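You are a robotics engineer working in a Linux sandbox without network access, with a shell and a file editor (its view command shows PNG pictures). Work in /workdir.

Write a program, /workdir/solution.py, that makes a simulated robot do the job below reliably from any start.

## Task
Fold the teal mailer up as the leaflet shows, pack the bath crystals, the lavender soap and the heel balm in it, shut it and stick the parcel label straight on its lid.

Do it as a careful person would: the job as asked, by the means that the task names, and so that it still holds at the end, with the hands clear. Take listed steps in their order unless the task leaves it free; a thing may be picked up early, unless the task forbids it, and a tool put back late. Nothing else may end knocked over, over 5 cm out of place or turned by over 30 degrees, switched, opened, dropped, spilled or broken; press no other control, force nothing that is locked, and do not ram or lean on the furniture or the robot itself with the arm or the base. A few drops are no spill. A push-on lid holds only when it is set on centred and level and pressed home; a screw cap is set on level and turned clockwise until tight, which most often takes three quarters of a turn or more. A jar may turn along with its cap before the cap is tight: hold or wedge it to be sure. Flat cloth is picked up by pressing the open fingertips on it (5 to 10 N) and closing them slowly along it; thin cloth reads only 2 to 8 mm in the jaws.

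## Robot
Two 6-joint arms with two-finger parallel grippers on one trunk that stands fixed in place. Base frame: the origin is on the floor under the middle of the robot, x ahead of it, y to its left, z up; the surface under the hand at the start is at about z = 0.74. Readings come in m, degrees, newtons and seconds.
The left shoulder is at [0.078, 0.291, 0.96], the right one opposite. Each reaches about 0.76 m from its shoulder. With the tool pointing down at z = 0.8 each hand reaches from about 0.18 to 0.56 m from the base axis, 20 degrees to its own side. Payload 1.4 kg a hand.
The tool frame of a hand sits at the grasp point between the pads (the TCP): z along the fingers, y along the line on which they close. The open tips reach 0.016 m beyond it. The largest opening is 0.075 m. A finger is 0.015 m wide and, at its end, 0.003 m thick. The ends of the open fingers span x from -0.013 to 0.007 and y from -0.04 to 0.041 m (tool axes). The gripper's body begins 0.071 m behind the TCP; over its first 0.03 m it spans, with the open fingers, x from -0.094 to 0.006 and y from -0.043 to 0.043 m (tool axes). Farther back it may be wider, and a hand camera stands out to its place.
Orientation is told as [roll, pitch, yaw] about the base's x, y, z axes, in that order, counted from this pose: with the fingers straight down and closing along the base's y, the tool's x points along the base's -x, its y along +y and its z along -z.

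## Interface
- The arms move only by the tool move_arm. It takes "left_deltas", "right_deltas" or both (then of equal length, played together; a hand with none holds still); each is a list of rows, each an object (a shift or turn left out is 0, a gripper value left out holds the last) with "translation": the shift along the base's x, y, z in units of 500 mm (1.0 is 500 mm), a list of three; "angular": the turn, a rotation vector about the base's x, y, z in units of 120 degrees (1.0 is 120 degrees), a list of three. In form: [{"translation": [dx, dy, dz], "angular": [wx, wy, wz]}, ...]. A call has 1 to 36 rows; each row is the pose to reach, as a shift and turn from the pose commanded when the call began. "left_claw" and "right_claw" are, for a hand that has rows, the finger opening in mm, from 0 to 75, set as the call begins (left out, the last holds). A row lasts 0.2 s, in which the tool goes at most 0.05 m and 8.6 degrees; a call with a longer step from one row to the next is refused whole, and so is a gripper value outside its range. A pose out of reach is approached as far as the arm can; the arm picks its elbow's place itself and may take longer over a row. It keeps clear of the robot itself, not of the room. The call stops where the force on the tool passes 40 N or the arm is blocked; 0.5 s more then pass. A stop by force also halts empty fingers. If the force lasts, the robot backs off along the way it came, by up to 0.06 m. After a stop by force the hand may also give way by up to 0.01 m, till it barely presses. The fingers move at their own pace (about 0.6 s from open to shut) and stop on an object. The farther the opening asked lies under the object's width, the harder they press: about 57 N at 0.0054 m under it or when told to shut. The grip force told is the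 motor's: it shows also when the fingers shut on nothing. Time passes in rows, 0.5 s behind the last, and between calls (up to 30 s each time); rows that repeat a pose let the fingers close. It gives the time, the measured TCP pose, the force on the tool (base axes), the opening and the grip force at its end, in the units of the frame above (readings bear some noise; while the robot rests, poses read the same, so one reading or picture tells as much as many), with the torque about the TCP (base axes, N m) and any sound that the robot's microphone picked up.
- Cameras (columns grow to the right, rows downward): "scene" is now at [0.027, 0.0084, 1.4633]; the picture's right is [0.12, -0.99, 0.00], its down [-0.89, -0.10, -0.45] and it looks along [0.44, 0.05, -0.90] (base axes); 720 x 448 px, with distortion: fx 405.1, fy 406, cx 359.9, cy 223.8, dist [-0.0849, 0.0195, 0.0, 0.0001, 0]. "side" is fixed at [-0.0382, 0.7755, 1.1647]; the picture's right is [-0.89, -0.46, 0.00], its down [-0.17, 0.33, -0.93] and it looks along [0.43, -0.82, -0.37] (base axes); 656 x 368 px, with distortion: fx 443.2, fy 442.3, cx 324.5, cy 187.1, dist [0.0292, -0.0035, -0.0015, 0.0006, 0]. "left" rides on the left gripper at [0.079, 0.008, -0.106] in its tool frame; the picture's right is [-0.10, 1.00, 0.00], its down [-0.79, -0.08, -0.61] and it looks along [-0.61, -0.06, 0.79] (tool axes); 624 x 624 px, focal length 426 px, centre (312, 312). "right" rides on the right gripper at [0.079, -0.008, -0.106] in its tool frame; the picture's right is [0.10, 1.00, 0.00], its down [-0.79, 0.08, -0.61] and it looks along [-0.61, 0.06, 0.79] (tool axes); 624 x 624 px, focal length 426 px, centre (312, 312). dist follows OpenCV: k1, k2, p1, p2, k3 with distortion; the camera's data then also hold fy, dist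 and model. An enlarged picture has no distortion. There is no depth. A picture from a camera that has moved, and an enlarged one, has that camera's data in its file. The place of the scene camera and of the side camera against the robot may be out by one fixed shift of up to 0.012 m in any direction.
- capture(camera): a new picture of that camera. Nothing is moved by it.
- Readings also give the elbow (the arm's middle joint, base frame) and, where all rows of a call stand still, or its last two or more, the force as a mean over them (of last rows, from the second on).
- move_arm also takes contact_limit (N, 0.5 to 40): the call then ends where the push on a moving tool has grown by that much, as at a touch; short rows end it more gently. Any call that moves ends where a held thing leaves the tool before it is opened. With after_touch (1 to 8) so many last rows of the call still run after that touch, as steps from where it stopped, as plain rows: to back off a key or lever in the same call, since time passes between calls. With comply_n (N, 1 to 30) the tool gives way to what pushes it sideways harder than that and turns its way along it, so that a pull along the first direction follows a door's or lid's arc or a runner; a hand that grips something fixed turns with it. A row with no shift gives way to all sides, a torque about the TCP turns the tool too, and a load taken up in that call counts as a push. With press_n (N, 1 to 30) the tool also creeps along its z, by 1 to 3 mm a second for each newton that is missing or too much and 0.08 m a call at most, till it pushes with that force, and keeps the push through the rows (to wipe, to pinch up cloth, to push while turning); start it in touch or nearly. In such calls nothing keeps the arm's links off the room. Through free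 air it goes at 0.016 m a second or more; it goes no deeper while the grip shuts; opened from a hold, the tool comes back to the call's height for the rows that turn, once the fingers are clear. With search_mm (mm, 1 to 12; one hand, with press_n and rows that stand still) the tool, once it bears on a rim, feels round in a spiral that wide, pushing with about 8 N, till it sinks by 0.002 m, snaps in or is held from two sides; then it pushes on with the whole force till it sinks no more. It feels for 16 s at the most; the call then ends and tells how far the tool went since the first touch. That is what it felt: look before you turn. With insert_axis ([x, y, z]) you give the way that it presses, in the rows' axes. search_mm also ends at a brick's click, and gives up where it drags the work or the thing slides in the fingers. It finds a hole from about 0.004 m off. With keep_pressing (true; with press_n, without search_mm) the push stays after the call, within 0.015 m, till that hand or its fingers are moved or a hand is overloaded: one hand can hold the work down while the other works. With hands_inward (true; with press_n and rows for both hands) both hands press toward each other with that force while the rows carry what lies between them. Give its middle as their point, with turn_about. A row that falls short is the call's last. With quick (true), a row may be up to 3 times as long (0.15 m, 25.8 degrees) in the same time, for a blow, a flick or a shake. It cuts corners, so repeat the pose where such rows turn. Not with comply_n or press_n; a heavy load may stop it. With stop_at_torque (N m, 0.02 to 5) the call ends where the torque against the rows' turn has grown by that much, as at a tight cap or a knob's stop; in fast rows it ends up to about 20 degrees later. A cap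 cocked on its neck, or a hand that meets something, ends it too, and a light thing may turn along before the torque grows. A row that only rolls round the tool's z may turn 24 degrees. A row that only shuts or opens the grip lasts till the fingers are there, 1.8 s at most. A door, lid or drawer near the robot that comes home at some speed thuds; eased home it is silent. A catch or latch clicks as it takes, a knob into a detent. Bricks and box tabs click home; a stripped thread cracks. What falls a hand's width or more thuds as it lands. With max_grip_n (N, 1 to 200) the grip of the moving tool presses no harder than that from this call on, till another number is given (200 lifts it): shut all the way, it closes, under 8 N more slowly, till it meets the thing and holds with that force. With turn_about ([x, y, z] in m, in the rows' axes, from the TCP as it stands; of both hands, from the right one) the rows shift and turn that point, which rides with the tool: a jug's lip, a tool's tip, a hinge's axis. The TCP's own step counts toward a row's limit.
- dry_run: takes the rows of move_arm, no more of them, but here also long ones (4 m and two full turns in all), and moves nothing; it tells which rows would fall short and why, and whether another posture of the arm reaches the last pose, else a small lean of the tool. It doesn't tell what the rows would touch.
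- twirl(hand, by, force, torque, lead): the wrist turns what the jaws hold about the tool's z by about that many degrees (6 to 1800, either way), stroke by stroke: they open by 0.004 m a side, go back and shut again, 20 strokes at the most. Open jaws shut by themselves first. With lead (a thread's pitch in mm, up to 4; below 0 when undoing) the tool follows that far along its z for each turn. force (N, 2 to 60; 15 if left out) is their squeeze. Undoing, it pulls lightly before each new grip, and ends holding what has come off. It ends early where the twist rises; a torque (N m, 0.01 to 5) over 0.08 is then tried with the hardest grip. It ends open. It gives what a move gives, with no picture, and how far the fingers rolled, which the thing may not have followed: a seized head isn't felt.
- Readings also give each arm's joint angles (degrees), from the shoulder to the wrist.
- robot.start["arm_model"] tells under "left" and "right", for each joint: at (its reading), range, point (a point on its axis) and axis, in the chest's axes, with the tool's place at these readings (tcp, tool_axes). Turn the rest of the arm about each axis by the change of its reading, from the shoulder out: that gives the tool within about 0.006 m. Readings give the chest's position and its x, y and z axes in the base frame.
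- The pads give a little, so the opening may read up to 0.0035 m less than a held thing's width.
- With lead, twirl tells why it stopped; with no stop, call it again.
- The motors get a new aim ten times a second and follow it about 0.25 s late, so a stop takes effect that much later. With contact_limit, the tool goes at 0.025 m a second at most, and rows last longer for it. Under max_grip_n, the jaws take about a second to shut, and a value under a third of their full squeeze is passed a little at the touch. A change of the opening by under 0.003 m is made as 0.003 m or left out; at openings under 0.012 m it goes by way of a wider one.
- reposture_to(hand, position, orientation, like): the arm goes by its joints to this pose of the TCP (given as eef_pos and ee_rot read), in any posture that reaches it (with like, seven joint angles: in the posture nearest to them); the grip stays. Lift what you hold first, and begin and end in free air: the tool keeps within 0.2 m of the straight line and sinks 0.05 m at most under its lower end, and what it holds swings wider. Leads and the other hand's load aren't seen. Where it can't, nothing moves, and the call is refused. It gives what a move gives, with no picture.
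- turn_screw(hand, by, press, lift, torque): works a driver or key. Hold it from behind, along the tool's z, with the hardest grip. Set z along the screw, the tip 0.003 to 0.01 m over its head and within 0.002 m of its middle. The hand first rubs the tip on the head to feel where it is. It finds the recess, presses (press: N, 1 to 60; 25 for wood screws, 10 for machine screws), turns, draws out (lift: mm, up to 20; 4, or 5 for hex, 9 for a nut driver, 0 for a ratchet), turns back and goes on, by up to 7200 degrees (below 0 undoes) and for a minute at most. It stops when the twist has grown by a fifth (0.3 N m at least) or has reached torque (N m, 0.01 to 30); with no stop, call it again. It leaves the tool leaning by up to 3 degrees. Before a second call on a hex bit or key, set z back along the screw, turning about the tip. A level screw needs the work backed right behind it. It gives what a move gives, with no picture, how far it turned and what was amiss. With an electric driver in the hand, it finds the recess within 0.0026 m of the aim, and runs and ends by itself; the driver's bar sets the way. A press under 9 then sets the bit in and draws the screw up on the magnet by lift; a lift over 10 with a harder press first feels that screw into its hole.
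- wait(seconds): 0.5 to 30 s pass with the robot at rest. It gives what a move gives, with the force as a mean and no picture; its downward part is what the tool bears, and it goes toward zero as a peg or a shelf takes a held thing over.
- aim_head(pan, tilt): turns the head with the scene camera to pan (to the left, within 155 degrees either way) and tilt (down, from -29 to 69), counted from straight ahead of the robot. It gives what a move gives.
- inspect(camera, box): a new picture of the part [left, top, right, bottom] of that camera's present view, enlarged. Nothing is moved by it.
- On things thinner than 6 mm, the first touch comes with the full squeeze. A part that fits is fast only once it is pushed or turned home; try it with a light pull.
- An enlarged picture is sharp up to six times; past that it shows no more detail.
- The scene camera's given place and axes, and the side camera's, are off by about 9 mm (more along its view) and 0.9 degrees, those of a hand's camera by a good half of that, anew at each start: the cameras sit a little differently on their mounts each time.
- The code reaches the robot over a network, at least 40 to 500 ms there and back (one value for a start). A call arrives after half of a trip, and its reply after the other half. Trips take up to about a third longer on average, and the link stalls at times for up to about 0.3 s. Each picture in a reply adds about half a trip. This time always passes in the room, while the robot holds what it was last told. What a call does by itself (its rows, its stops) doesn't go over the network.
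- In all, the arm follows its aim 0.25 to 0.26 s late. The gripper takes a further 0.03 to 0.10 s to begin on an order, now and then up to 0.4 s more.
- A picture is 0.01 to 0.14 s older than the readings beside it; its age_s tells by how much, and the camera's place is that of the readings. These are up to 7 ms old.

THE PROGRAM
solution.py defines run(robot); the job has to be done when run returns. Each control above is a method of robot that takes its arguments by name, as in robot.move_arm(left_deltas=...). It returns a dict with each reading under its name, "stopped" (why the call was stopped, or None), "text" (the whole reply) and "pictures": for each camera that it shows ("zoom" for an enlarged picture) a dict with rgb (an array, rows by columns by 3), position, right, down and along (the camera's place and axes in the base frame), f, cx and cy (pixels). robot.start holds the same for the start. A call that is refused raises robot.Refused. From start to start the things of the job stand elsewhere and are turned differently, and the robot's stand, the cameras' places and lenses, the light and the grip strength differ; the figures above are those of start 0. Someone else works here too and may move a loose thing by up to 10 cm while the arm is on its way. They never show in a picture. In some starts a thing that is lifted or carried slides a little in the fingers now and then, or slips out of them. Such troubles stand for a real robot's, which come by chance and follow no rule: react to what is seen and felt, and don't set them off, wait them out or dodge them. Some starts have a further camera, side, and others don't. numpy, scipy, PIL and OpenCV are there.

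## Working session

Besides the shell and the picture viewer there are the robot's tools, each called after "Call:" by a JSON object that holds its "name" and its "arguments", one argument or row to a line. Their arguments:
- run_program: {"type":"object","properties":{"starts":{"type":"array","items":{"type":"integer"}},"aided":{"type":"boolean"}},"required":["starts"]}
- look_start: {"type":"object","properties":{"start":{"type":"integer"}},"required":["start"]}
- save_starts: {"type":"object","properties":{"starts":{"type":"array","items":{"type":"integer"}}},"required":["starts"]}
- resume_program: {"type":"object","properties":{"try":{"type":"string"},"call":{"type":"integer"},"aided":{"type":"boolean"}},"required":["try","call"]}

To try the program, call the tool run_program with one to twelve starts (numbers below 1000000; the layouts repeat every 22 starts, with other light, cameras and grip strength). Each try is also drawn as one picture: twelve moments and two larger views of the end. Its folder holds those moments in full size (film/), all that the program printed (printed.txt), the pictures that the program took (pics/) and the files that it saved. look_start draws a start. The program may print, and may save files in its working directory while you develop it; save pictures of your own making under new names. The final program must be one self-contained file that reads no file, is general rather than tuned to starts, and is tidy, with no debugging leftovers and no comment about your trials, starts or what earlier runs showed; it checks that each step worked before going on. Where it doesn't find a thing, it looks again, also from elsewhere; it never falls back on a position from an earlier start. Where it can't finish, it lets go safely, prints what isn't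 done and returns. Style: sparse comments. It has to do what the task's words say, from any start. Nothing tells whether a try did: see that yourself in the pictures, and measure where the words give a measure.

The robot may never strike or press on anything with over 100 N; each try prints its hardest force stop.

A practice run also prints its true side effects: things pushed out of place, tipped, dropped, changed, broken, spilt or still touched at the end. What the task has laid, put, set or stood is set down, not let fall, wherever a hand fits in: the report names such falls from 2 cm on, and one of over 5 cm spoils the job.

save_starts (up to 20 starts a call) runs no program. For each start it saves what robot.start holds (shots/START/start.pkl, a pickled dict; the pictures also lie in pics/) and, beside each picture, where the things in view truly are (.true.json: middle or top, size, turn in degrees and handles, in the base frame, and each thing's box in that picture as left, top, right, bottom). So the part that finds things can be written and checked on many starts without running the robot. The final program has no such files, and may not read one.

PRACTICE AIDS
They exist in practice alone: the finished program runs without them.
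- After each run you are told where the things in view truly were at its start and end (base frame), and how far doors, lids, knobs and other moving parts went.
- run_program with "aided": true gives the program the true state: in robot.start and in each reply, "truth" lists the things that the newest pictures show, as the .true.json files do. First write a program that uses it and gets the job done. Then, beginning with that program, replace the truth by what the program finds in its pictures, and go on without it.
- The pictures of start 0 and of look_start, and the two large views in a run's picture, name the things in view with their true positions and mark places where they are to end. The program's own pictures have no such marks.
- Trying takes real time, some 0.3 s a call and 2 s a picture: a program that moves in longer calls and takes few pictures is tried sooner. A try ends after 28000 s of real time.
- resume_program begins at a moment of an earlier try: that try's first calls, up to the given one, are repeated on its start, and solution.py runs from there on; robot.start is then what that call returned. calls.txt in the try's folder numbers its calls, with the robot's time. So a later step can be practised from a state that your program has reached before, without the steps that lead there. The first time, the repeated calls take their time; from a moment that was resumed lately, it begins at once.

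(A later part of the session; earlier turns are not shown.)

View /workdir/pics/m0.png

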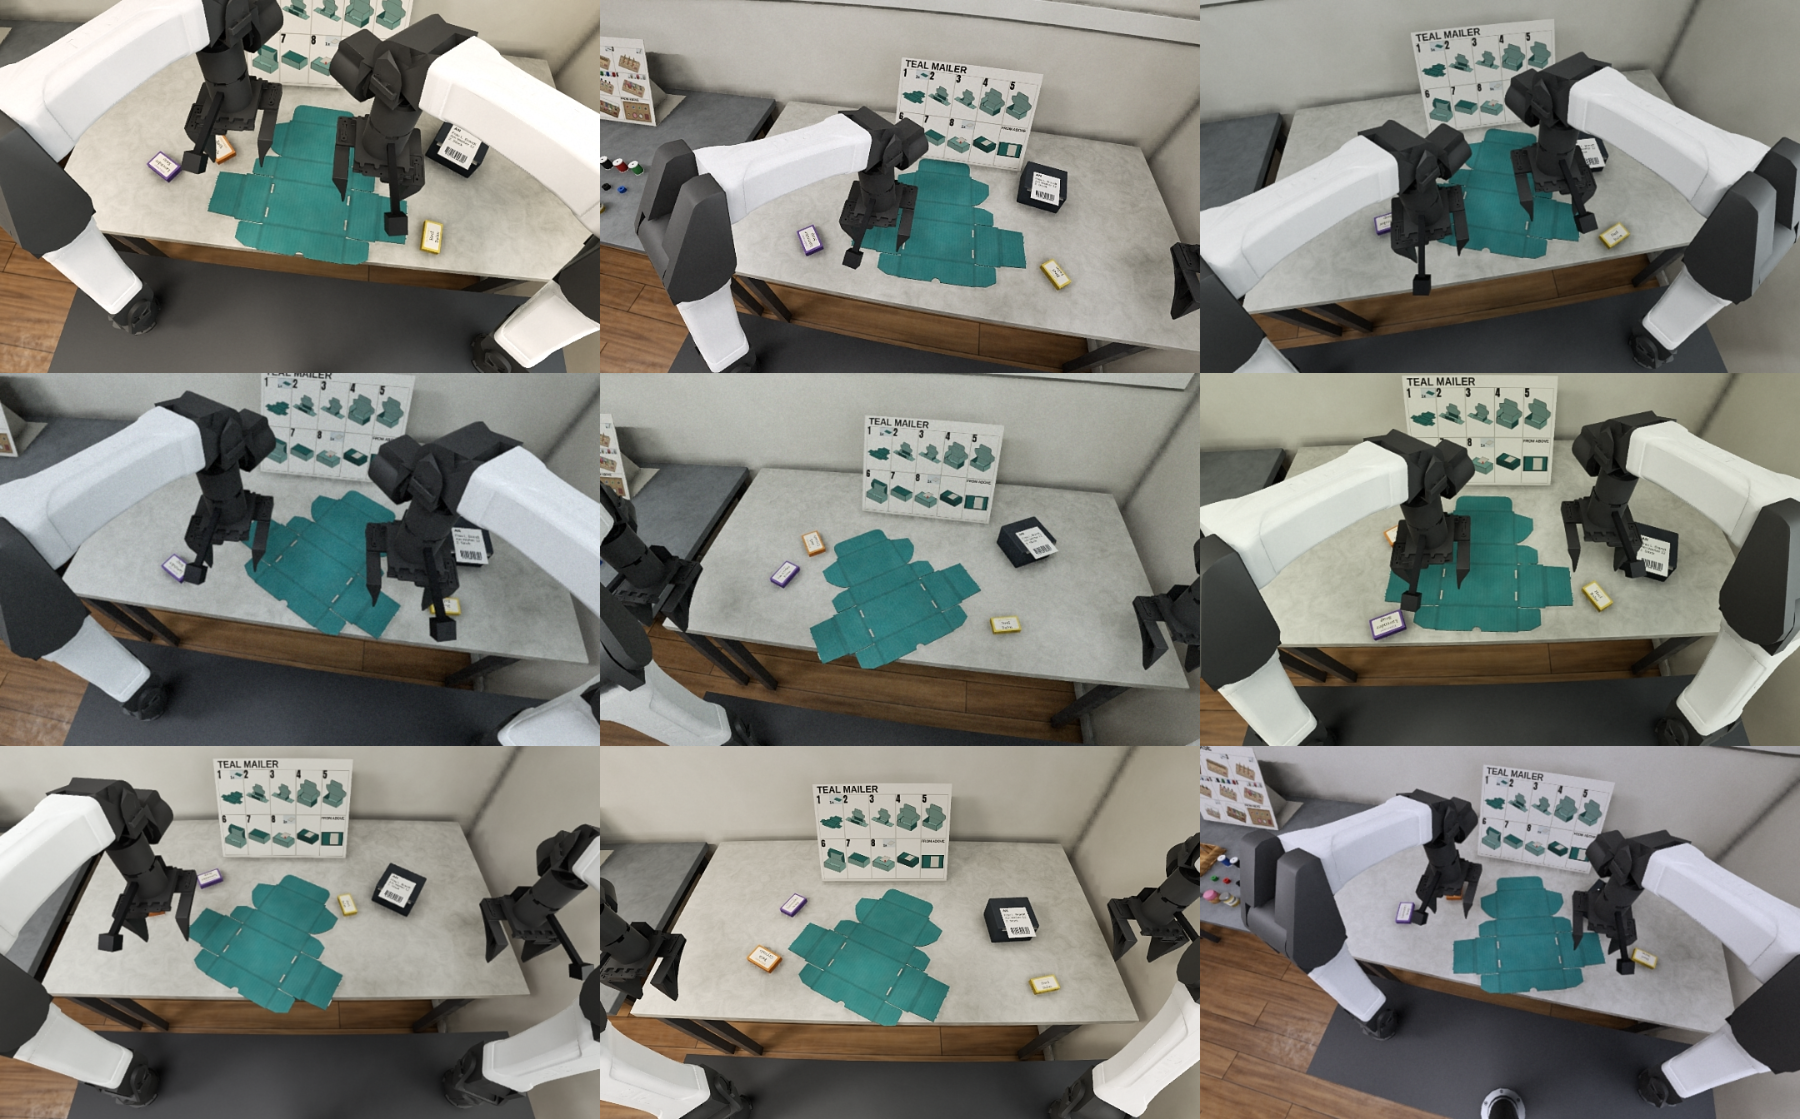

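View /workdir/pics/m1.png

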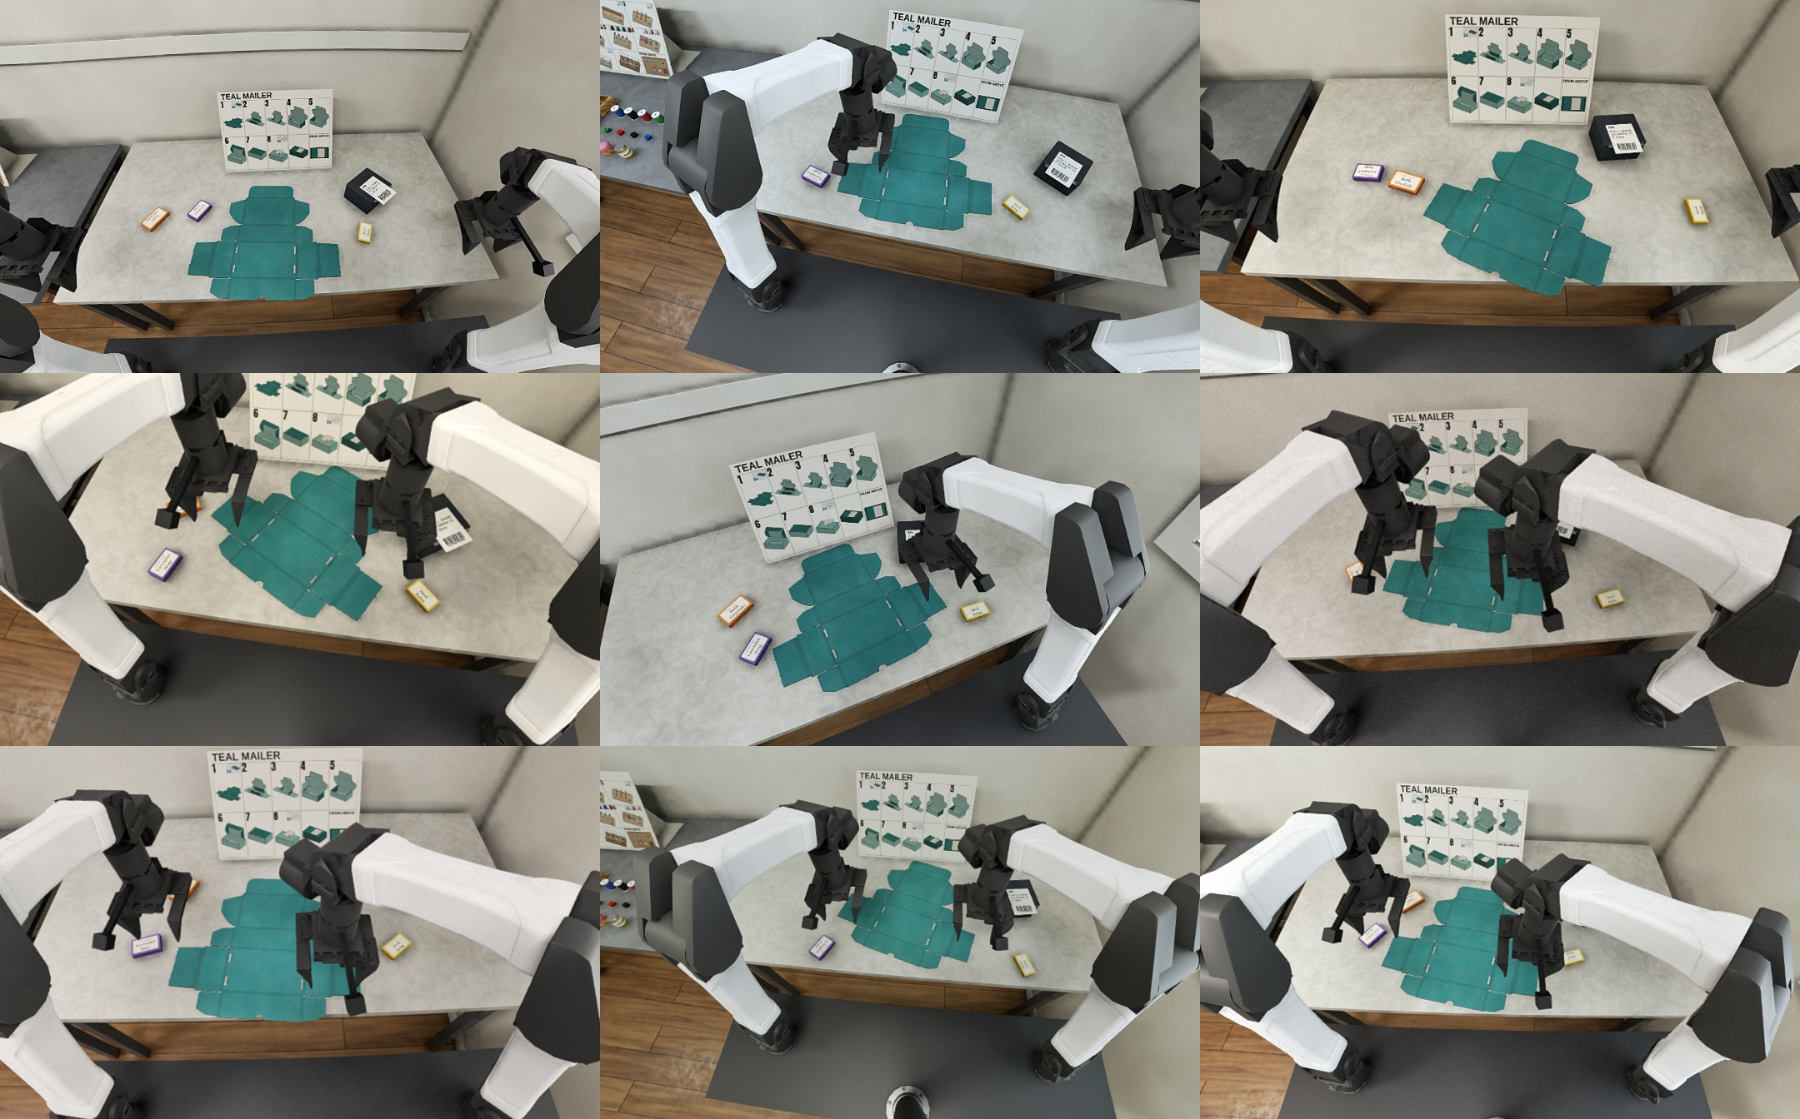

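```bash
cd /workdir; cat > solution.py <<'E'
import numpy as np
def run(robot):
    print([k for k in dir(robot) if not k.startswith('_')])
    print(robot.start.keys())
    print(robot.start.get('truth'))
    r=robot.inspect(camera='scene',box=[285,10,485,150])
    print(r['text'])
    for b in ([290,25,390,90],[380,25,480,90],[290,80,390,145],[380,80,480,145],[200,150,480,360],[490,120,590,210],[230,220,350,330],[330,260,460,360],[300,155,430,260]):
        r=robot.inspect(camera='scene',box=b)
    r=robot.capture(camera='side')
    print(r['text'])
E
```

```text
(no output)
```

Call:
{"name": "run_program", "arguments": {
  "starts": [11],
  "aided": true
}}

```text
start 11: the program ran to its end; ended at 1 s after 11 calls; force stops 0; side effects: none; picture: runs/002_start11/film.png
truly, at the start (base frame, m): teal mailer middle [0.405, -0.035, 0.741], turned -113.0 degrees; bath crystals middle [0.538, 0.255, 0.748], turned -107.0 degrees; teal mailer inside top [0.409, -0.037, 0.743], turned -113.0 degrees; lavender soap middle [0.568, 0.365, 0.748], turned 87.0 degrees; heel balm middle [0.463, -0.506, 0.748], turned 0.0 degrees; parcel label middle [0.649, -0.329, 0.815], turned -84.0 degrees; teal mailer right inner wall middle [0.328, -0.219, 0.741], turned to 0.0 degrees (shut 90.0, open 0.0); teal mailer left front ear middle [0.37, 0.111, 0.741], turned to -0.0 degrees (shut 90.0, open 0.0); teal mailer left inner wall middle [0.482, 0.148, 0.741], turned to 0.0 degrees (shut 90.0, open 0.0); teal mailer right wall top middle [0.342, -0.187, 0.741], turned to 0.0 degrees (shut 90.0, open 0.0); teal mailer left wall top middle [0.469, 0.117, 0.741], turned to 0.0 degrees (shut 90.0, open 0.0); teal mailer right back ear middle [0.441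, -0.182, 0.741], turned to 0.0 degrees (shut 90.0, open 0.0)
truly, at the end (base frame, m): teal mailer middle [0.405, -0.035, 0.741], turned -113.0 degrees; bath crystals middle [0.538, 0.255, 0.748], turned -107.0 degrees; teal mailer inside top [0.409, -0.037, 0.743], turned -113.0 degrees; lavender soap middle [0.568, 0.365, 0.748], turned 87.0 degrees; heel balm middle [0.463, -0.506, 0.748], turned 0.0 degrees; parcel label middle [0.649, -0.329, 0.815], turned -84.0 degrees; teal mailer right inner wall middle [0.328, -0.219, 0.741], turned to 0.0 degrees (shut 90.0, open 0.0); teal mailer left front ear middle [0.37, 0.111, 0.741], turned to -0.0 degrees (shut 90.0, open 0.0); teal mailer left inner wall middle [0.482, 0.148, 0.741], turned to 0.0 degrees (shut 90.0, open 0.0); teal mailer right wall top middle [0.342, -0.187, 0.741], turned to 0.0 degrees (shut 90.0, open 0.0); teal mailer left wall top middle [0.469, 0.117, 0.741], turned to 0.0 degrees (shut 90.0, open 0.0); teal mailer right back ear middle [0.441, -0.182, 0.741], turned to 0.0 degrees (shut 90.0, open 0.0)
truly, parts that move: teal mailer right inner wall turns from 90 (shut) to 0 (open) degrees: 0 at the start, 0 to 0 on the way, 0 at the end; teal mailer left front ear turns from 90 (shut) to 0 (open) degrees: -0 at the start, -0 to -0 on the way, -0 at the end; teal mailer left inner wall turns from 90 (shut) to 0 (open) degrees: 0 at the start, 0 to 0 on the way, 0 at the end; teal mailer right wall top turns from 90 (shut) to 0 (open) degrees: 0 at the start, 0 to 0 on the way, 0 at the end; teal mailer left wall top turns from 90 (shut) to 0 (open) degrees: 0 at the start, 0 to 0 on the way, 0 at the end; teal mailer right back ear turns from 90 (shut) to 0 (open) degrees: 0 at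 the start, 0 to 0 on the way, 0 at the end
ot', 'left_ft_force', 'left_torque', 'left_gripper_width', 'left_grasp_force', 'left_joint angles', 'left_elbow', 'right_eef_pos', 'right_ee_rot', 'right_ft_force', 'right_torque', 'right_gripper_width', 'right_grasp_force', 'right_joint angles', 'right_elbow', 'chest position', 'chest axes', 'head pan, tilt', 'truth', 'pictures', 'arm_model'])
[{'name': 'teal mailer', 'centre': [0.405, -0.035, 0.741], 'size': [0.196, 0.118, 0.003], 'yaw': -113.0, 'tilt': 0, 'foot_top_z': [0.74, 0.743]}, {'name': 'bath crystals', 'centre': [0.538, 0.255, 0.748], 'size': [0.085, 0.052, 0.016], 'yaw': -107.0, 'tilt': 0, 'foot_top_z': [0.74, 0.756]}, {'name': 'teal mailer inside', 'top': [0.409, -0.037, 0.743], 'size': [0.152, 0.091], 'yaw': -113.0}, {'name': 'lavender soap', 'centre': [0.568, 0.365, 0.748], 'size': [0.075, 0.048, 0.017], 'yaw': 87.0, 'tilt': 0, 'foot_top_z': [0.74, 0.757]}, {'name': 'heel balm', 'centre': [0.463, -0.506, 0.748], 'size': [0.07, 0.04, 0.016], 'yaw': 0.0, 'tilt': 0, 'foot_top_z': [0.74, 0.756]}, {'name': 'parcel label', 'centre': [0.649, -0.329, 0.815], 'size': [0.076, 0.1, 0.0], 'yaw': -84.0, 'tilt': 0, 'foot_top_z': [0.814, 0.816]}, {'name': 'teal mailer right inner wall', 'centre': [0.328, -0.219, 0.741], 'handles': [[0.319, -0.241, 0.741]], 'moves': 'turns', 'axis': [-0.92, 0.39, 0.0], 'pivot': [0.34, -0.19, 0.741], 'now': 0.0, 'shut_open': [90.0, 0.0]}, {'name': 'teal mailer left front ear', 'centre': [0.37, 0.111, 0.741], 'handles': [[0.381, 0.128, 0.741]], 'moves': 'turns', 'axis': [0.92, -0.39, 0.0], 'pivot': [0.357, 0.087, 0.741], 'now': -0.0, 'shut_open': [90.0, 0.0]}, {'name': 'teal mailer left inner wall', 'centre': [0.482, 0.148, 0.741], 'handles': [[0.491, 0.17, 0.741]], 'moves': 'turns', 'axis': [0.92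, -0.39, 0.0], 'pivot': [0.47, 0.12, 0.741], 'now': 0.0, 'shut_open': [90.0, 0.0]}, {'name': 'teal mailer right wall top', 'centre': [0.342, -0.187, 0.741], 'moves': 'turns', 'axis': [-0.92, 0.39, 0.0], 'pivot': [0.343, -0.184, 0.741], 'now': 0.0, 'shut_open': [90.0, 0.0]}, {'name': 'teal mailer left wall top', 'centre': [0.469, 0.117, 0.741], 'moves': 'turns', 'axis': [0.92, -0.39, 0.0], 'pivot': [0.467, 0.113, 0.741], 'now': 0.0, 'shut_open': [90.0, 0.0]}, {'name': 'teal mailer right back ear', 'centre': [0.441, -0.182, 0.741], 'handles': [[0.429, -0.199, 0.741]], 'moves': 'turns', 'axis': [-0.92, 0.39, 0.0], 'pivot': [0.453, -0.158, 0.741], 'now': 0.0, 'shut_open': [90.0, 0.0]}]
3.07 times; it has an f, cx and cy of its own
taken
```

```bash
cd /workdir; ls -R runs/002_start11; head -c 1200 runs/002_start11/printed.txt; cat runs/002_start11/calls.txt; python3 -c "
import cv2,glob
for f in sorted(glob.glob('runs/002_start11/pics/*.png')): print(f,cv2.imread(f).shape)"
```

```text
runs/002_start11:
calls.txt
film
film.png
pics
printed.txt
solution.py

runs/002_start11/film:
00_0s.png
01_0s.png
02_0s.png
03_0s.png
04_0s.png
05_0s.png
06_1s.png
07_1s.png
08_1s.png
09_1s.png
10_1s.png
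11_1s.png

runs/002_start11/pics:
000_left.json
000_left.png
000_right.json
000_right.png
000_scene.json
000_scene.png
000_side.json
000_side.png
001_zoom.json
001_zoom.png
002_zoom.json
002_zoom.png
003_zoom.json
003_zoom.png
004_zoom.json
004_zoom.png
005_zoom.json
005_zoom.png
006_zoom.json
006_zoom.png
007_zoom.json
007_zoom.png
008_zoom.json
008_zoom.png
009_zoom.json
009_zoom.png
010_zoom.json
010_zoom.png
011_side.json
011_side.png
['Refused', 'start']
dict_keys(['stopped', 'text', 'time_s', 'left_eef_pos', 'left_ee_rot', 'left_ft_force', 'left_torque', 'left_gripper_width', 'left_grasp_force', 'left_joint angles', 'left_elbow', 'right_eef_pos', 'right_ee_rot', 'right_ft_force', 'right_torque', 'right_gripper_width', 'right_grasp_force', 'right_joint angles', 'right_elbow', 'chest position', 'chest axes', 'head pan, tilt', 'truth', 'pictures', 'arm_model'])
[{'name': 'teal mailer', 'centre': [0.405, -0.035, 0.741], 'size': [0.196, 0.118, 0.003], 'yaw': -113.0, 'tilt': 0, 'foot_top_z': [0.74, 0.743]}, {'name': 'bath crystals', 'centre': [0.538, 0.255, 0.748], 'size': [0.085, 0.052, 0.016], 'yaw': -107.0, 'tilt': 0, 'foot_top_z': [0.74, 0.756]}, {'name': 'teal mailer inside', 'top': [0.409, -0.037, 0.743], 'size': [0.152, 0.091], 'yaw': -113.0}, {'name': 'lavender soap', 'centre': [0.568, 0.365, 0.748], 'size': [0.075, 0.048, 0.017], 'yaw': 87.0, 'tilt': 0, 'foot_top_z': [0.74, 0.757]}, {'name': 'heel balm', 'centre': [0.463, -0.506, 0.748], 'size': [0.07, 0.04, 0.016], 'yaw': 0.0, 'tilt': 0, 'foot_top_z': [0.74, 0.756]}, {'name': 'parcel label', 'centre': [0.649, -0.329, 0.815], 'size': [0.076, 0.1, 0.0], 'yaw1 0.1 s inspect
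2 0.2 s inspect
3 0.3 s inspect
4 0.5 s inspect
5 0.6 s inspect
6 0.7 s inspect
7 0.8 s inspect
8 0.9 s inspect
9 1.1 s inspect
10 1.2 s inspect
11 1.3 s capture
runs/002_start11/pics/000_left.png (624, 624, 3)
runs/002_start11/pics/000_right.png (624, 624, 3)
runs/002_start11/pics/000_scene.png (448, 720, 3)
runs/002_start11/pics/000_side.png (368, 656, 3)
runs/002_start11/pics/001_zoom.png (450, 720, 3)
runs/002_start11/pics/002_zoom.png (450, 720, 3)
runs/002_start11/pics/003_zoom.png (450, 720, 3)
runs/002_start11/pics/004_zoom.png (450, 720, 3)
runs/002_start11/pics/005_zoom.png (450, 720, 3)
runs/002_start11/pics/006_zoom.png (450, 720, 3)
runs/002_start11/pics/007_zoom.png (450, 720, 3)
runs/002_start11/pics/008_zoom.png (450, 720, 3)
runs/002_start11/pics/009_zoom.png (450, 720, 3)
runs/002_start11/pics/010_zoom.png (450, 720, 3)
runs/002_start11/pics/011_side.png (368, 656, 3)
```

```bash
cd /workdir; python3 -c "
import cv2,numpy as np
d='runs/002_start11/pics/'
I=[cv2.imread(d+'%03d_zoom.png'%i) for i in range(1,11)]
cv2.imwrite('pics/a.png',np.vstack([np.hstack(I[1:3]),np.hstack(I[3:5])]))
cv2.imwrite('pics/b.png',np.vstack([np.hstack(I[5:7]),np.hstack(I[7:9])]))
"
```

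```text
(no output)
```

View /workdir/pics/a.png

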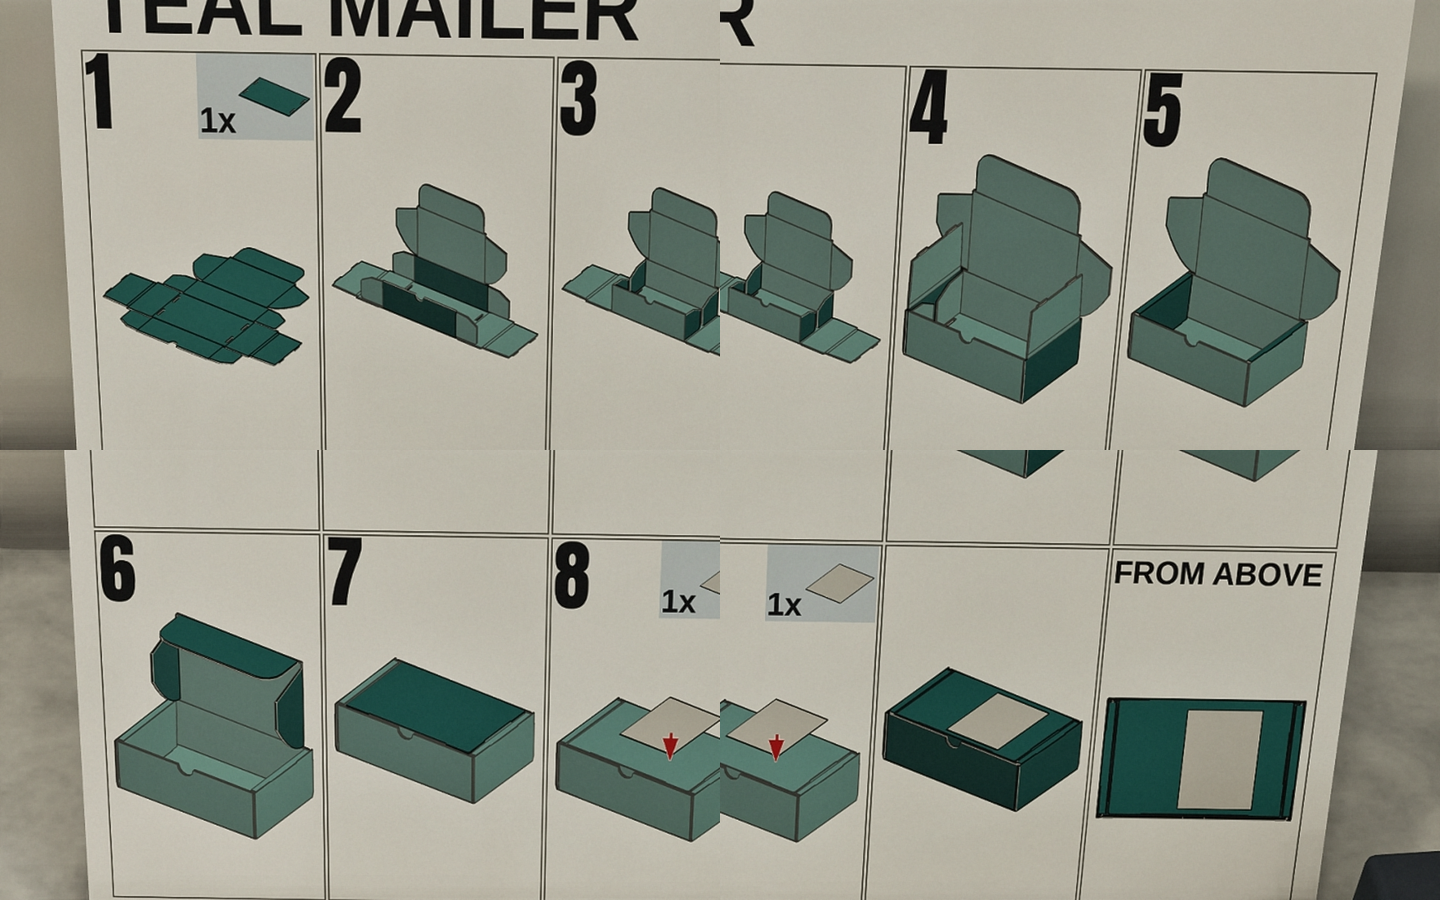

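View /workdir/pics/b.png

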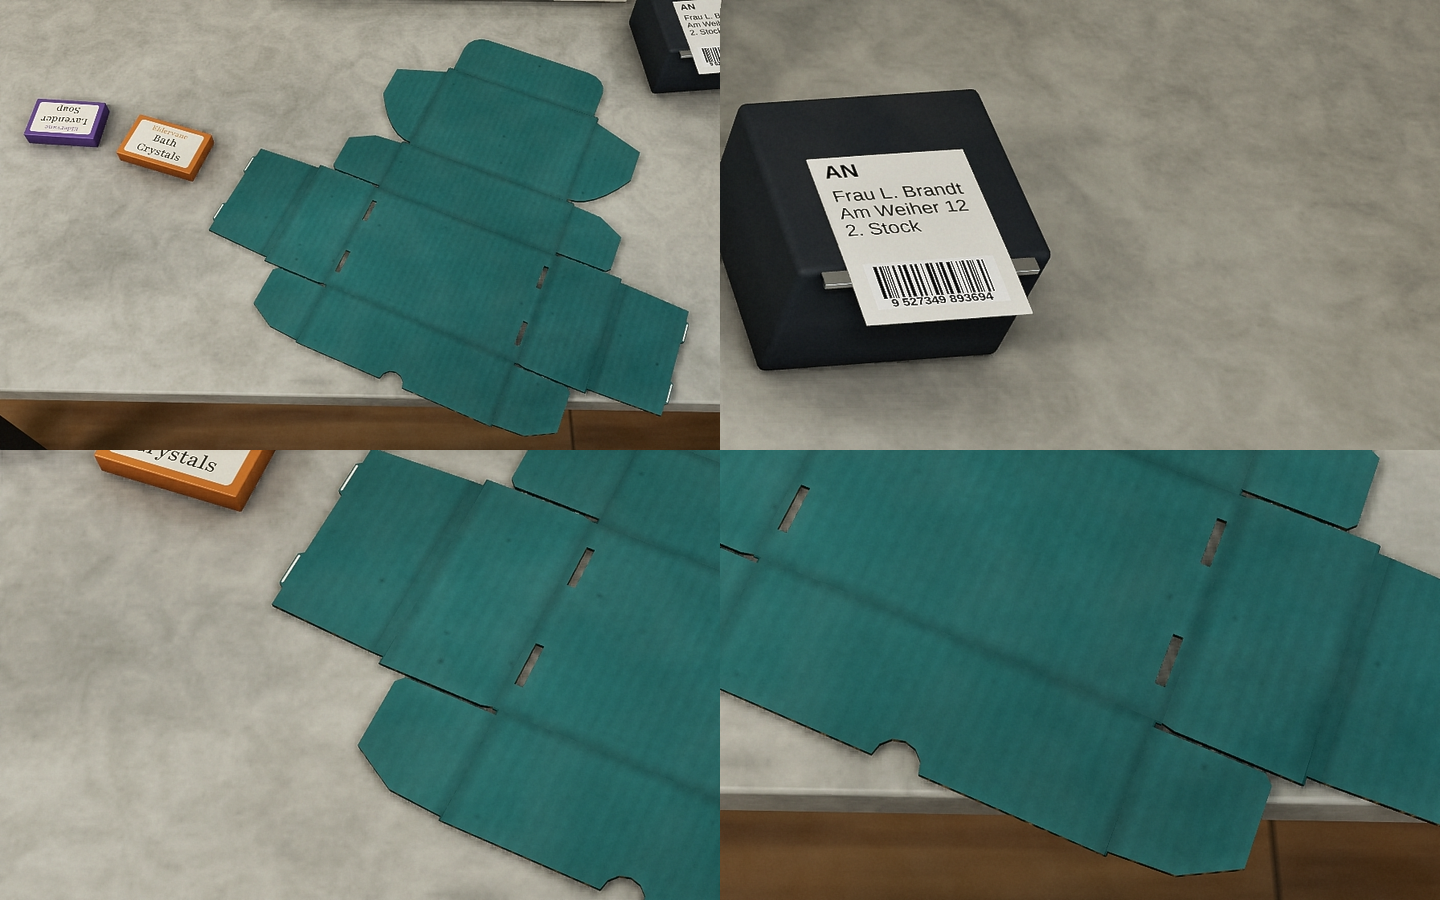

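```bash
cd /workdir; cat > geo.py <<'E'
import json,glob,numpy as np,collections
A=collections.defaultdict(list)
for s in range(20):
    T={}
    for f in glob.glob(f'shots/{s}/pics/*.true.json'):
        for t in json.load(open(f))['things']: T[t['name']]=t
    m=T['teal mailer']
    l,r=T.get('teal mailer left inner wall'),T.get('teal mailer right inner wall')
    a=np.radians(m['yaw']+90)
    if l and r:
        d=np.array(l['handles'][0])-r['handles'][0]; a=np.arctan2(d[1],d[0])-np.pi/2
    R=np.array([[np.cos(a),np.sin(a),0],[-np.sin(a),np.cos(a),0],[0,0,1]])
    c=np.array(m['centre']);c[2]=0
    for n,t in T.items():
        if 'pivot' in t:
            A[n].append(np.r_[R@(t['centre']-c),R@(t['pivot']-c),R@t['axis'],R@(t['handles'][0]-c) if 'handles' in t else [0,0,0],t['shut_open']])
np.set_printoptions(precision=4,suppress=True,linewidth=200)
for n,v in sorted(A.items()): print(n[12:].ljust(20),len(v),np.mean(v,0))
E
python3 geo.py; python3 -c "
import json,glob
names=set()
for f in glob.glob('shots/*/pics/*.true.json'):
    for t in json.load(open(f))['things']: names.add(t['name'])
print(names)"
```

```text
back wall            4 [ 0.0909  0.0003  0.741   0.0591  0.0003  0.741   0.0032 -0.9999  0.      0.      0.      0.     90.      0.    ]
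front wall           17 [-0.0903 -0.0003  0.7411 -0.0592 -0.0002  0.7411 -0.001   0.9998  0.      0.      0.      0.     90.      0.    ]
left back ear        8 [ 0.0889  0.1213  0.7411  0.0912  0.0951  0.7411  1.0001  0.0042  0.      0.0848  0.1419  0.7411 90.      0.    ]
left front ear       20 [-0.0894  0.1209  0.741  -0.0915  0.0945  0.741   0.9998  0.0013  0.     -0.0855  0.1416  0.741  90.      0.    ]
left inner wall      18 [-0.0001  0.1991  0.741  -0.0003  0.1681  0.7411  0.9998  0.001   0.     -0.0004  0.2223  0.741  90.      0.    ]
left lid wing        3 [ 0.1797  0.1105  0.7413  0.1779  0.0872  0.7413  0.9999  0.0047  0.      0.192   0.1328  0.7413 90.      0.    ]
left outer wall      18 [-0.0002  0.1298  0.7411 -0.0001  0.0981  0.7411  1.      0.0014  0.      0.      0.      0.     90.      0.    ]
left wall top        18 [-0.0002  0.1646  0.7411 -0.      0.1613  0.7411  0.9998  0.001   0.      0.      0.      0.     90.      0.    ]
right back ear       10 [ 0.0892 -0.1213  0.741   0.0913 -0.095   0.741  -0.9996  0.0011  0.      0.0854 -0.1421  0.741  90.      0.    ]
right front ear      16 [-0.089  -0.1215  0.7411 -0.0911 -0.0951  0.7411 -0.9999 -0.0008  0.     -0.0852 -0.142   0.7411 90.      0.    ]
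right inner wall     15 [-0.     -0.1994  0.741  -0.0001 -0.1682  0.741  -0.9998 -0.0002  0.     -0.     -0.2226  0.741  90.      0.    ]
right lid wing       2 [ 0.1801 -0.1098  0.741   0.1777 -0.0861  0.741  -0.9998 -0.004   0.      0.193  -0.1323  0.741  90.      0.    ]
right outer wall     16 [ 0.0001 -0.1301  0.741   0.     -0.0984  0.741  -0.9999 -0.0008  0.      0.      0.      0.     90.      0.    ]
right wall top       15 [-0.0001 -0.1651  0.741   0.0001 -0.1613  0.741  -0.9998 -0.0002  0.      0.      0.      0.     90.      0.    ]
{'teal mailer left inner wall', 'teal mailer right front ear', 'bath crystals', 'teal mailer', 'teal mailer right back ear', 'teal mailer right outer wall', 'parcel label', 'teal mailer left lid wing', 'teal mailer back wall', 'teal mailer left outer wall', 'teal mailer left back ear', 'teal mailer left front ear', 'teal mailer inside', 'teal mailer right wall top', 'label feeder', 'teal mailer right inner wall', 'heel balm', 'lavender soap', 'teal mailer right lid wing', 'teal mailer front wall', 'teal mailer left wall top'}
```

View /workdir/runs/002_start11/film.png

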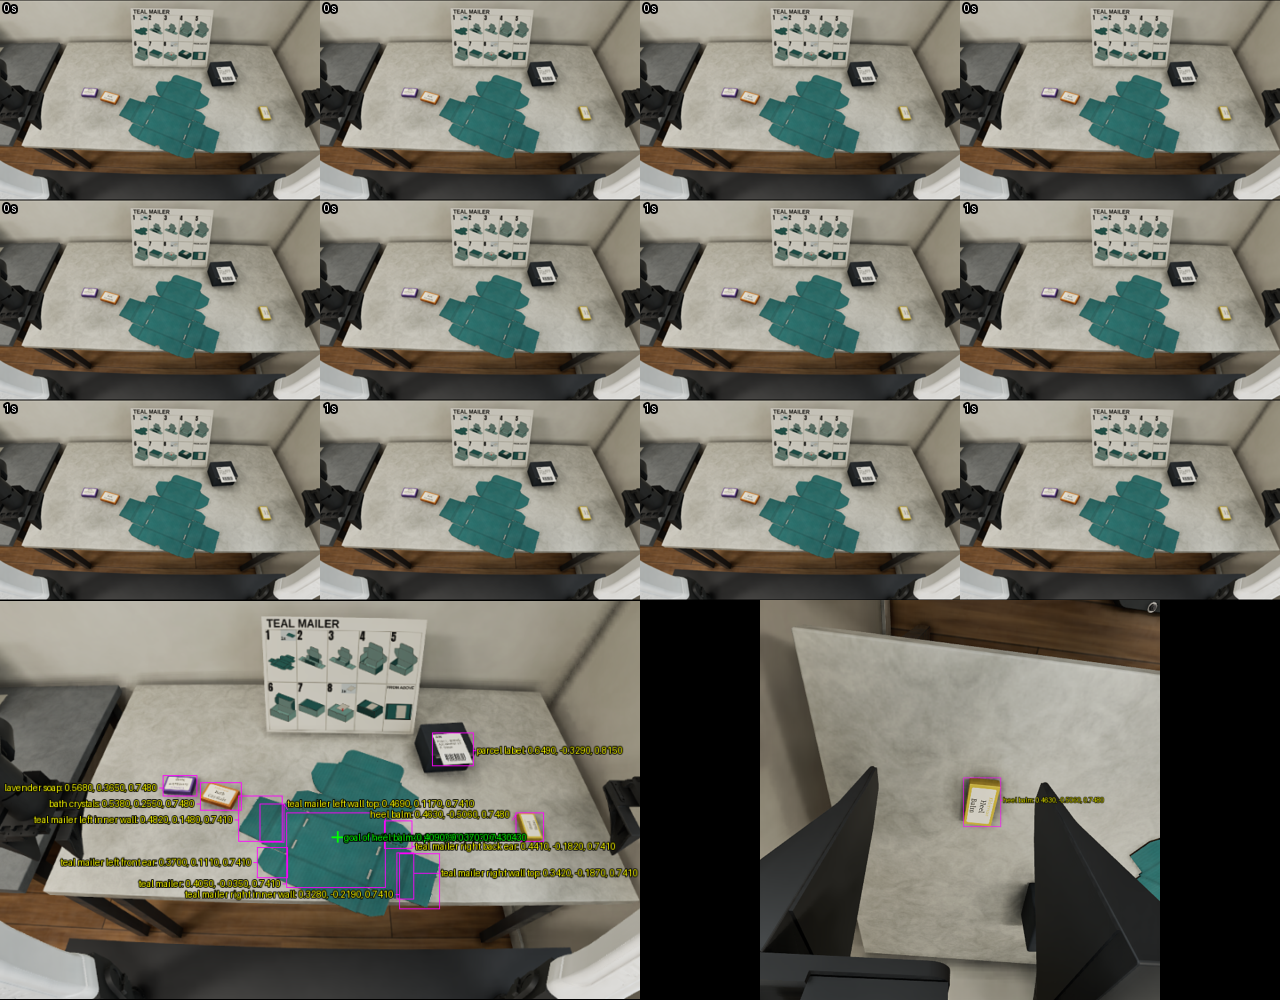

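```bash
mkdir -p /workdir/dev; cd /workdir; cat > dev/lib0.py <<'E'
import numpy as np, os, pickle, time
from scipy.spatial.transform import Rotation as Rot
np.set_printoptions(precision=4,suppress=True,linewidth=200)
R0=np.diag([-1.,1,-1])
def rpy(r,p,y): return Rot.from_euler('xyz',[r,p,y],degrees=True).as_matrix()@R0
def rv(R): return Rot.from_matrix(R).as_rotvec()
def ex(w): return Rot.from_rotvec(w).as_matrix()
class Bot:
    def __init__(s,robot):
        s.r=robot; s.last=robot.start; s.n=0
        s.cmd={h:s.meas(h) for h in('left','right')}
    def meas(s,h): return np.array(s.last[h+'_eef_pos']),rpy(*s.last[h+'_ee_rot'])
    def call(s,name,**k):
        r=getattr(s.r,name)(**k); s.n+=1
        if 'left_eef_pos' in r: s.last=r
        return r
    def move(s,left=None,right=None,step=0.03,astep=7,hold=0,**kw):
        P={h:w for h,w in(('left',left),('right',right)) if w is not None}
        n=1
        for h,(p,R) in P.items():
            p0,Ra=s.cmd[h]
            n=max(n,int(np.ceil(np.linalg.norm(p-p0)/step)),int(np.ceil(np.degrees(np.linalg.norm(rv(R@Ra.T)))/astep)))
        for h,(p,R) in P.items():
            p0,Ra=s.cmd[h]; w=rv(R@Ra.T)
            kw[h+'_deltas']=[{'translation':list((p-p0)*min(i,n)/n/.5),'angular':list(np.degrees(w)*min(i,n)/n/120)} for i in range(1,n+1+hold)]
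            s.cmd[h]=(np.array(p,float),R)
        r=s.call('move_arm',**kw)
        for h in P:
            p,R=s.meas(h)
            print(s.n,h,'cmd',s.cmd[h][0],'err mm',np.round((p-s.cmd[h][0])*1e3,1),'deg',np.round(np.degrees(rv(R@s.cmd[h][1].T)),1),'F',r[h+'_ft_force'],r['stopped'],'t',r['time_s'])
        return r
E
cat dev/lib0.py > solution.py; cat >> solution.py <<'E'
def run(robot):
    print(os.getcwd(),os.listdir('.'),os.path.exists('/workdir/dev/lib0.py'))
    b=Bot(robot); A=np.array
    t=time.time()
    r=b.move(left=(A([.35,.12,.95]),rpy(0,0,0)),right=(A([.35,-.2,.95]),rpy(0,0,0)))
    print(r['text'],list(r),list(r['pictures']),time.time()-t)
    r=b.move(left=(A([.35,.12,.85]),rpy(0,0,0)),right=(A([.35,-.2,.85]),rpy(0,0,0)))
    r=b.move(left=(A([.35,.12,.85]),rpy(0,0,0)),right=(A([.35,-.2,.85]),rpy(0,0,0)),hold=3,right_claw=0)
    t=time.time()
    r=b.call('capture',camera='side');print(time.time()-t,r.keys())
    r=b.call('capture',camera='left')
    r=b.call('capture',camera='right')
    r=b.move(left=(A([.3,.35,.90]),rpy(0,0,0)),left_claw=0)
    r=b.call('capture',camera='side')
    r=b.call('inspect',camera='side',box=[200,60,520,260])
    r=b.move(left=(A([.3,.35,.90]),rpy(0,0,-62)),left_claw=0)
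    r=b.call('inspect',camera='side',box=[200,60,520,260])
    r=b.move(left=(A([.3,.35,.90]),rpy(0,0,28)),left_claw=0)
    r=b.call('inspect',camera='side',box=[200,60,520,260])
    r=b.move(left=(A([.3,.35,.90]),rpy(0,0,28)),left_claw=75,hold=3)
    r=b.call('inspect',camera='side',box=[200,60,520,260])
    r=b.move(right=(A([.35,-.35,.78]),rpy(0,0,0)))
    r=b.move(right=(A([.35,-.35,.73]),rpy(0,0,0)),contact_limit=5,step=.005)
    print(r['text'])
    r=b.call('wait',seconds=1); print(r['text'])
    r=b.call('dry_run',right_deltas=[{'translation':[0.8,0,0.1]}]); print(r['text'])
    open('x.txt','w').write('hi')
E
```

```text
(no output)
```

Call:
{"name": "run_program", "arguments": {
  "starts": [11],
  "aided": true
}}

```text
start 11: the program ran to its end; ended at 23 s after 19 calls; force stops 0; side effects: none; picture: runs/003_start11/film.png
truly, at the start (base frame, m): teal mailer middle [0.405, -0.035, 0.741], turned -113.0 degrees; bath crystals middle [0.538, 0.255, 0.748], turned -107.0 degrees; teal mailer inside top [0.409, -0.037, 0.743], turned -113.0 degrees; lavender soap middle [0.568, 0.365, 0.748], turned 87.0 degrees; heel balm middle [0.463, -0.506, 0.748], turned 0.0 degrees; parcel label middle [0.649, -0.329, 0.815], turned -84.0 degrees; teal mailer right inner wall middle [0.328, -0.219, 0.741], turned to 0.0 degrees (shut 90.0, open 0.0); teal mailer left front ear middle [0.37, 0.111, 0.741], turned to -0.0 degrees (shut 90.0, open 0.0); teal mailer left inner wall middle [0.482, 0.148, 0.741], turned to 0.0 degrees (shut 90.0, open 0.0); teal mailer right wall top middle [0.342, -0.187, 0.741], turned to 0.0 degrees (shut 90.0, open 0.0); teal mailer left wall top middle [0.469, 0.117, 0.741], turned to 0.0 degrees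 (shut 90.0, open 0.0); teal mailer right back ear middle [0.441, -0.182, 0.741], turned to 0.0 degrees (shut 90.0, open 0.0)
truly, at the end (base frame, m): teal mailer middle [0.405, -0.035, 0.741], turned -113.0 degrees; bath crystals middle [0.538, 0.255, 0.748], turned -107.0 degrees; teal mailer inside top [0.409, -0.037, 0.743], turned -113.0 degrees; lavender soap middle [0.568, 0.365, 0.748], turned 87.0 degrees; heel balm middle [0.463, -0.506, 0.748], turned 0.0 degrees; parcel label middle [0.649, -0.329, 0.815], turned -84.0 degrees; teal mailer right inner wall middle [0.328, -0.219, 0.741], turned to 0.0 degrees (shut 90.0, open 0.0); teal mailer right wall top middle [0.342, -0.187, 0.741], turned to 0.0 degrees (shut 90.0, open 0.0); teal mailer right back ear middle [0.441, -0.182, 0.741], turned to 0.0 degrees (shut 90.0, open 0.0); teal mailer right outer wall middle [0.355, -0.155, 0.741], turned to -0.0 degrees (shut 90.0, open 0.0); teal mailer right lid wing middle [0.529, -0.207, 0.741], turned to 0.0 degrees (shut 90.0, open 0.0); teal mailer right front ear middle [0.276, -0.113, 0.741], turned to -0.0 degrees (shut 90.0, open 0.0); teal mailer left front ear middle [0.37, 0.111, 0.741], turned to -0.0 degrees (shut 90.0, open 0.0); teal mailer back wall middle [0.489, -0.07, 0.741], turned to -0.0 degrees (shut 90.0, open 0.0); teal mailer left inner wall middle [0.482, 0.148, 0.741], turned to 0.0 degrees (shut 90.0, open 0.0); teal mailer left wall top middle [0.469, 0.117, 0.741], turned to 0.0 degrees (shut 90.0, open 0.0)
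truly, parts that move: teal mailer right inner wall turns from 90 (shut) to 0 (open) degrees: 0 at the start, 0 to 0 on the way, 0 at the end; teal mailer left front ear turns from 90 (shut) to 0 (open) degrees: -0 at the start, -0 to -0 on the way, -0 at the end; teal mailer left inner wall turns from 90 (shut) to 0 (open) degrees: 0 at the start, 0 to 0 on the way, 0 at the end; teal mailer right wall top turns from 90 (shut) to 0 (open) degrees: 0 at the start, 0 to 0 on the way, 0 at the end; teal mailer left wall top turns from 90 (shut) to 0 (open) degrees: 0 at the start, 0 to 0 on the way, 0 at the end; teal mailer right back ear turns from 90 (shut) to 0 (open) degrees: 0 at the start, 0 to 0 on the way, 0 at the end; teal mailer right outer wall turns from 90 (shut) to 0 (open) degrees: -0 at the start, -0 to -0 on the way, -0 at the end; teal mailer left outer wall turns from 90 (shut) to 0 (open) degrees: -0 at the start, -0 to -0 on the way, -0 at the end
9, 0.4] None t 11.7
12 left cmd [0.3  0.35 0.9 ] err mm [-0.3 -0.7 -0.2] deg [ 0.  -0.1 -0.9] F [0.3, 0.4, -0.1] None t 15.0
14 left cmd [0.3  0.35 0.9 ] err mm [-0.4  0.1 -0.1] deg [ 0.  -0.1 -0.4] F [-0.5, -0.2, 0.2] None t 17.1
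16 right cmd [ 0.35 -0.35  0.78] err mm [3.4 1.  4.8] deg [-0.3 -0.6 -0.1] F [-0.8, 0.0, 0.1] None t 19.0
17 right cmd [ 0.35 -0.35  0.73] err mm [ 0.9  0.8 25.8] deg [-0.2  0.1 -0.1] F [0.2, -0.3, 1.5] stopped in row 9 (right hand): the force on the tool changed by as much as was asked; the commanded pose now lies on the row's line, as far along as the tool got t 21.4
time_s: 21.4
left_eef_pos: [0.2998, 0.35, 0.8999]
left_ee_rot: [0.0, -0.1, 27.5]
left_ft_force: [0.2, 0.4, 1.2]
left_torque: [0.0, -0.01, 0.0]
left_gripper_width: 0.0749
left_grasp_force: 0.2
left_joint angles: [-14.1, 6.2, 0.0, 116.6, 57.1, 90.0, 13.4]
left_elbow: [0.107, 0.3119, 1.2221]
right_eef_pos: [0.3509, -0.3492, 0.7558]
right_ee_rot: [-0.2, 0.1, -0.1]
right_ft_force: [0.2, -0.3, 1.5]
right_torque: [0.01, -0.04, -0.01]
right_gripper_width: 0.0
right_grasp_force: 38.1
right_joint angles: [-8.2, 33.5, 0.0, 117.0, 29.5, 90.3, -8.2]
right_elbow: [0.224, -0.3239, 1.1801]
right joints allow a turn about the tool's z of: [130.0, -110.0]
chest position: [0.0001, -0.0, 0.96]
chest axes: [[1.0, 0.0, 0.0], [0.0, 1.0, 0.0], [0.0, 0.0, 1.0]]
head pan, tilt: [0.9, 56.9]
stopped in row 9 (right hand): the force on the tool changed by as much as was asked; the commanded pose now lies on the row's line, as far along as the tool got
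time_s: 23.0
left_eef_pos: [0.2998, 0.35, 0.8999]
left_ee_rot: [0.0, -0.1, 27.5]
left_ft_force: [0.1, 0.3, -0.6]
left_mean force: [-0.08, -0.02, -0.23]
left_torque: [0.02, 0.0, 0.02]
left_gripper_width: 0.0749
left_grasp_force: 0.0
left_joint angles: [-14.1, 6.2, 0.0, 116.6, 57.1, 90.0, 13.4]
left_elbow: [0.107, 0.3119, 1.2221]
right_eef_pos: [0.351, -0.3494, 0.7558]
right_ee_rot: [-0.3, 0.1, -0.1]
right_ft_force: [-0.7, -0.1, 0.3]
right_mean force: [0.31, 0.52, -0.01]
right_torque: [0.0, 0.0, -0.04]
right_gripper_width: 0.0
right_grasp_force: 38.6
right_joint angles: [-8.3, 33.5, 0.0, 117.0, 29.5, 90.3, -8.2]
right_elbow: [0.224, -0.3239, 1.1801]
chest position: [0.0001, -0.0, 0.96]
chest axes: [[1.0, 0.0, 0.0], [0.0, 1.0, 0.0], [0.0, 0.0, 1.0]]
head pan, tilt: [0.9, 56.9]
right hand would fall short: row 1 (row 1: the arm can't take that pose from this posture; short by 0.206 m and 0.0 degrees; no clear posture reaches the last pose from here)
```

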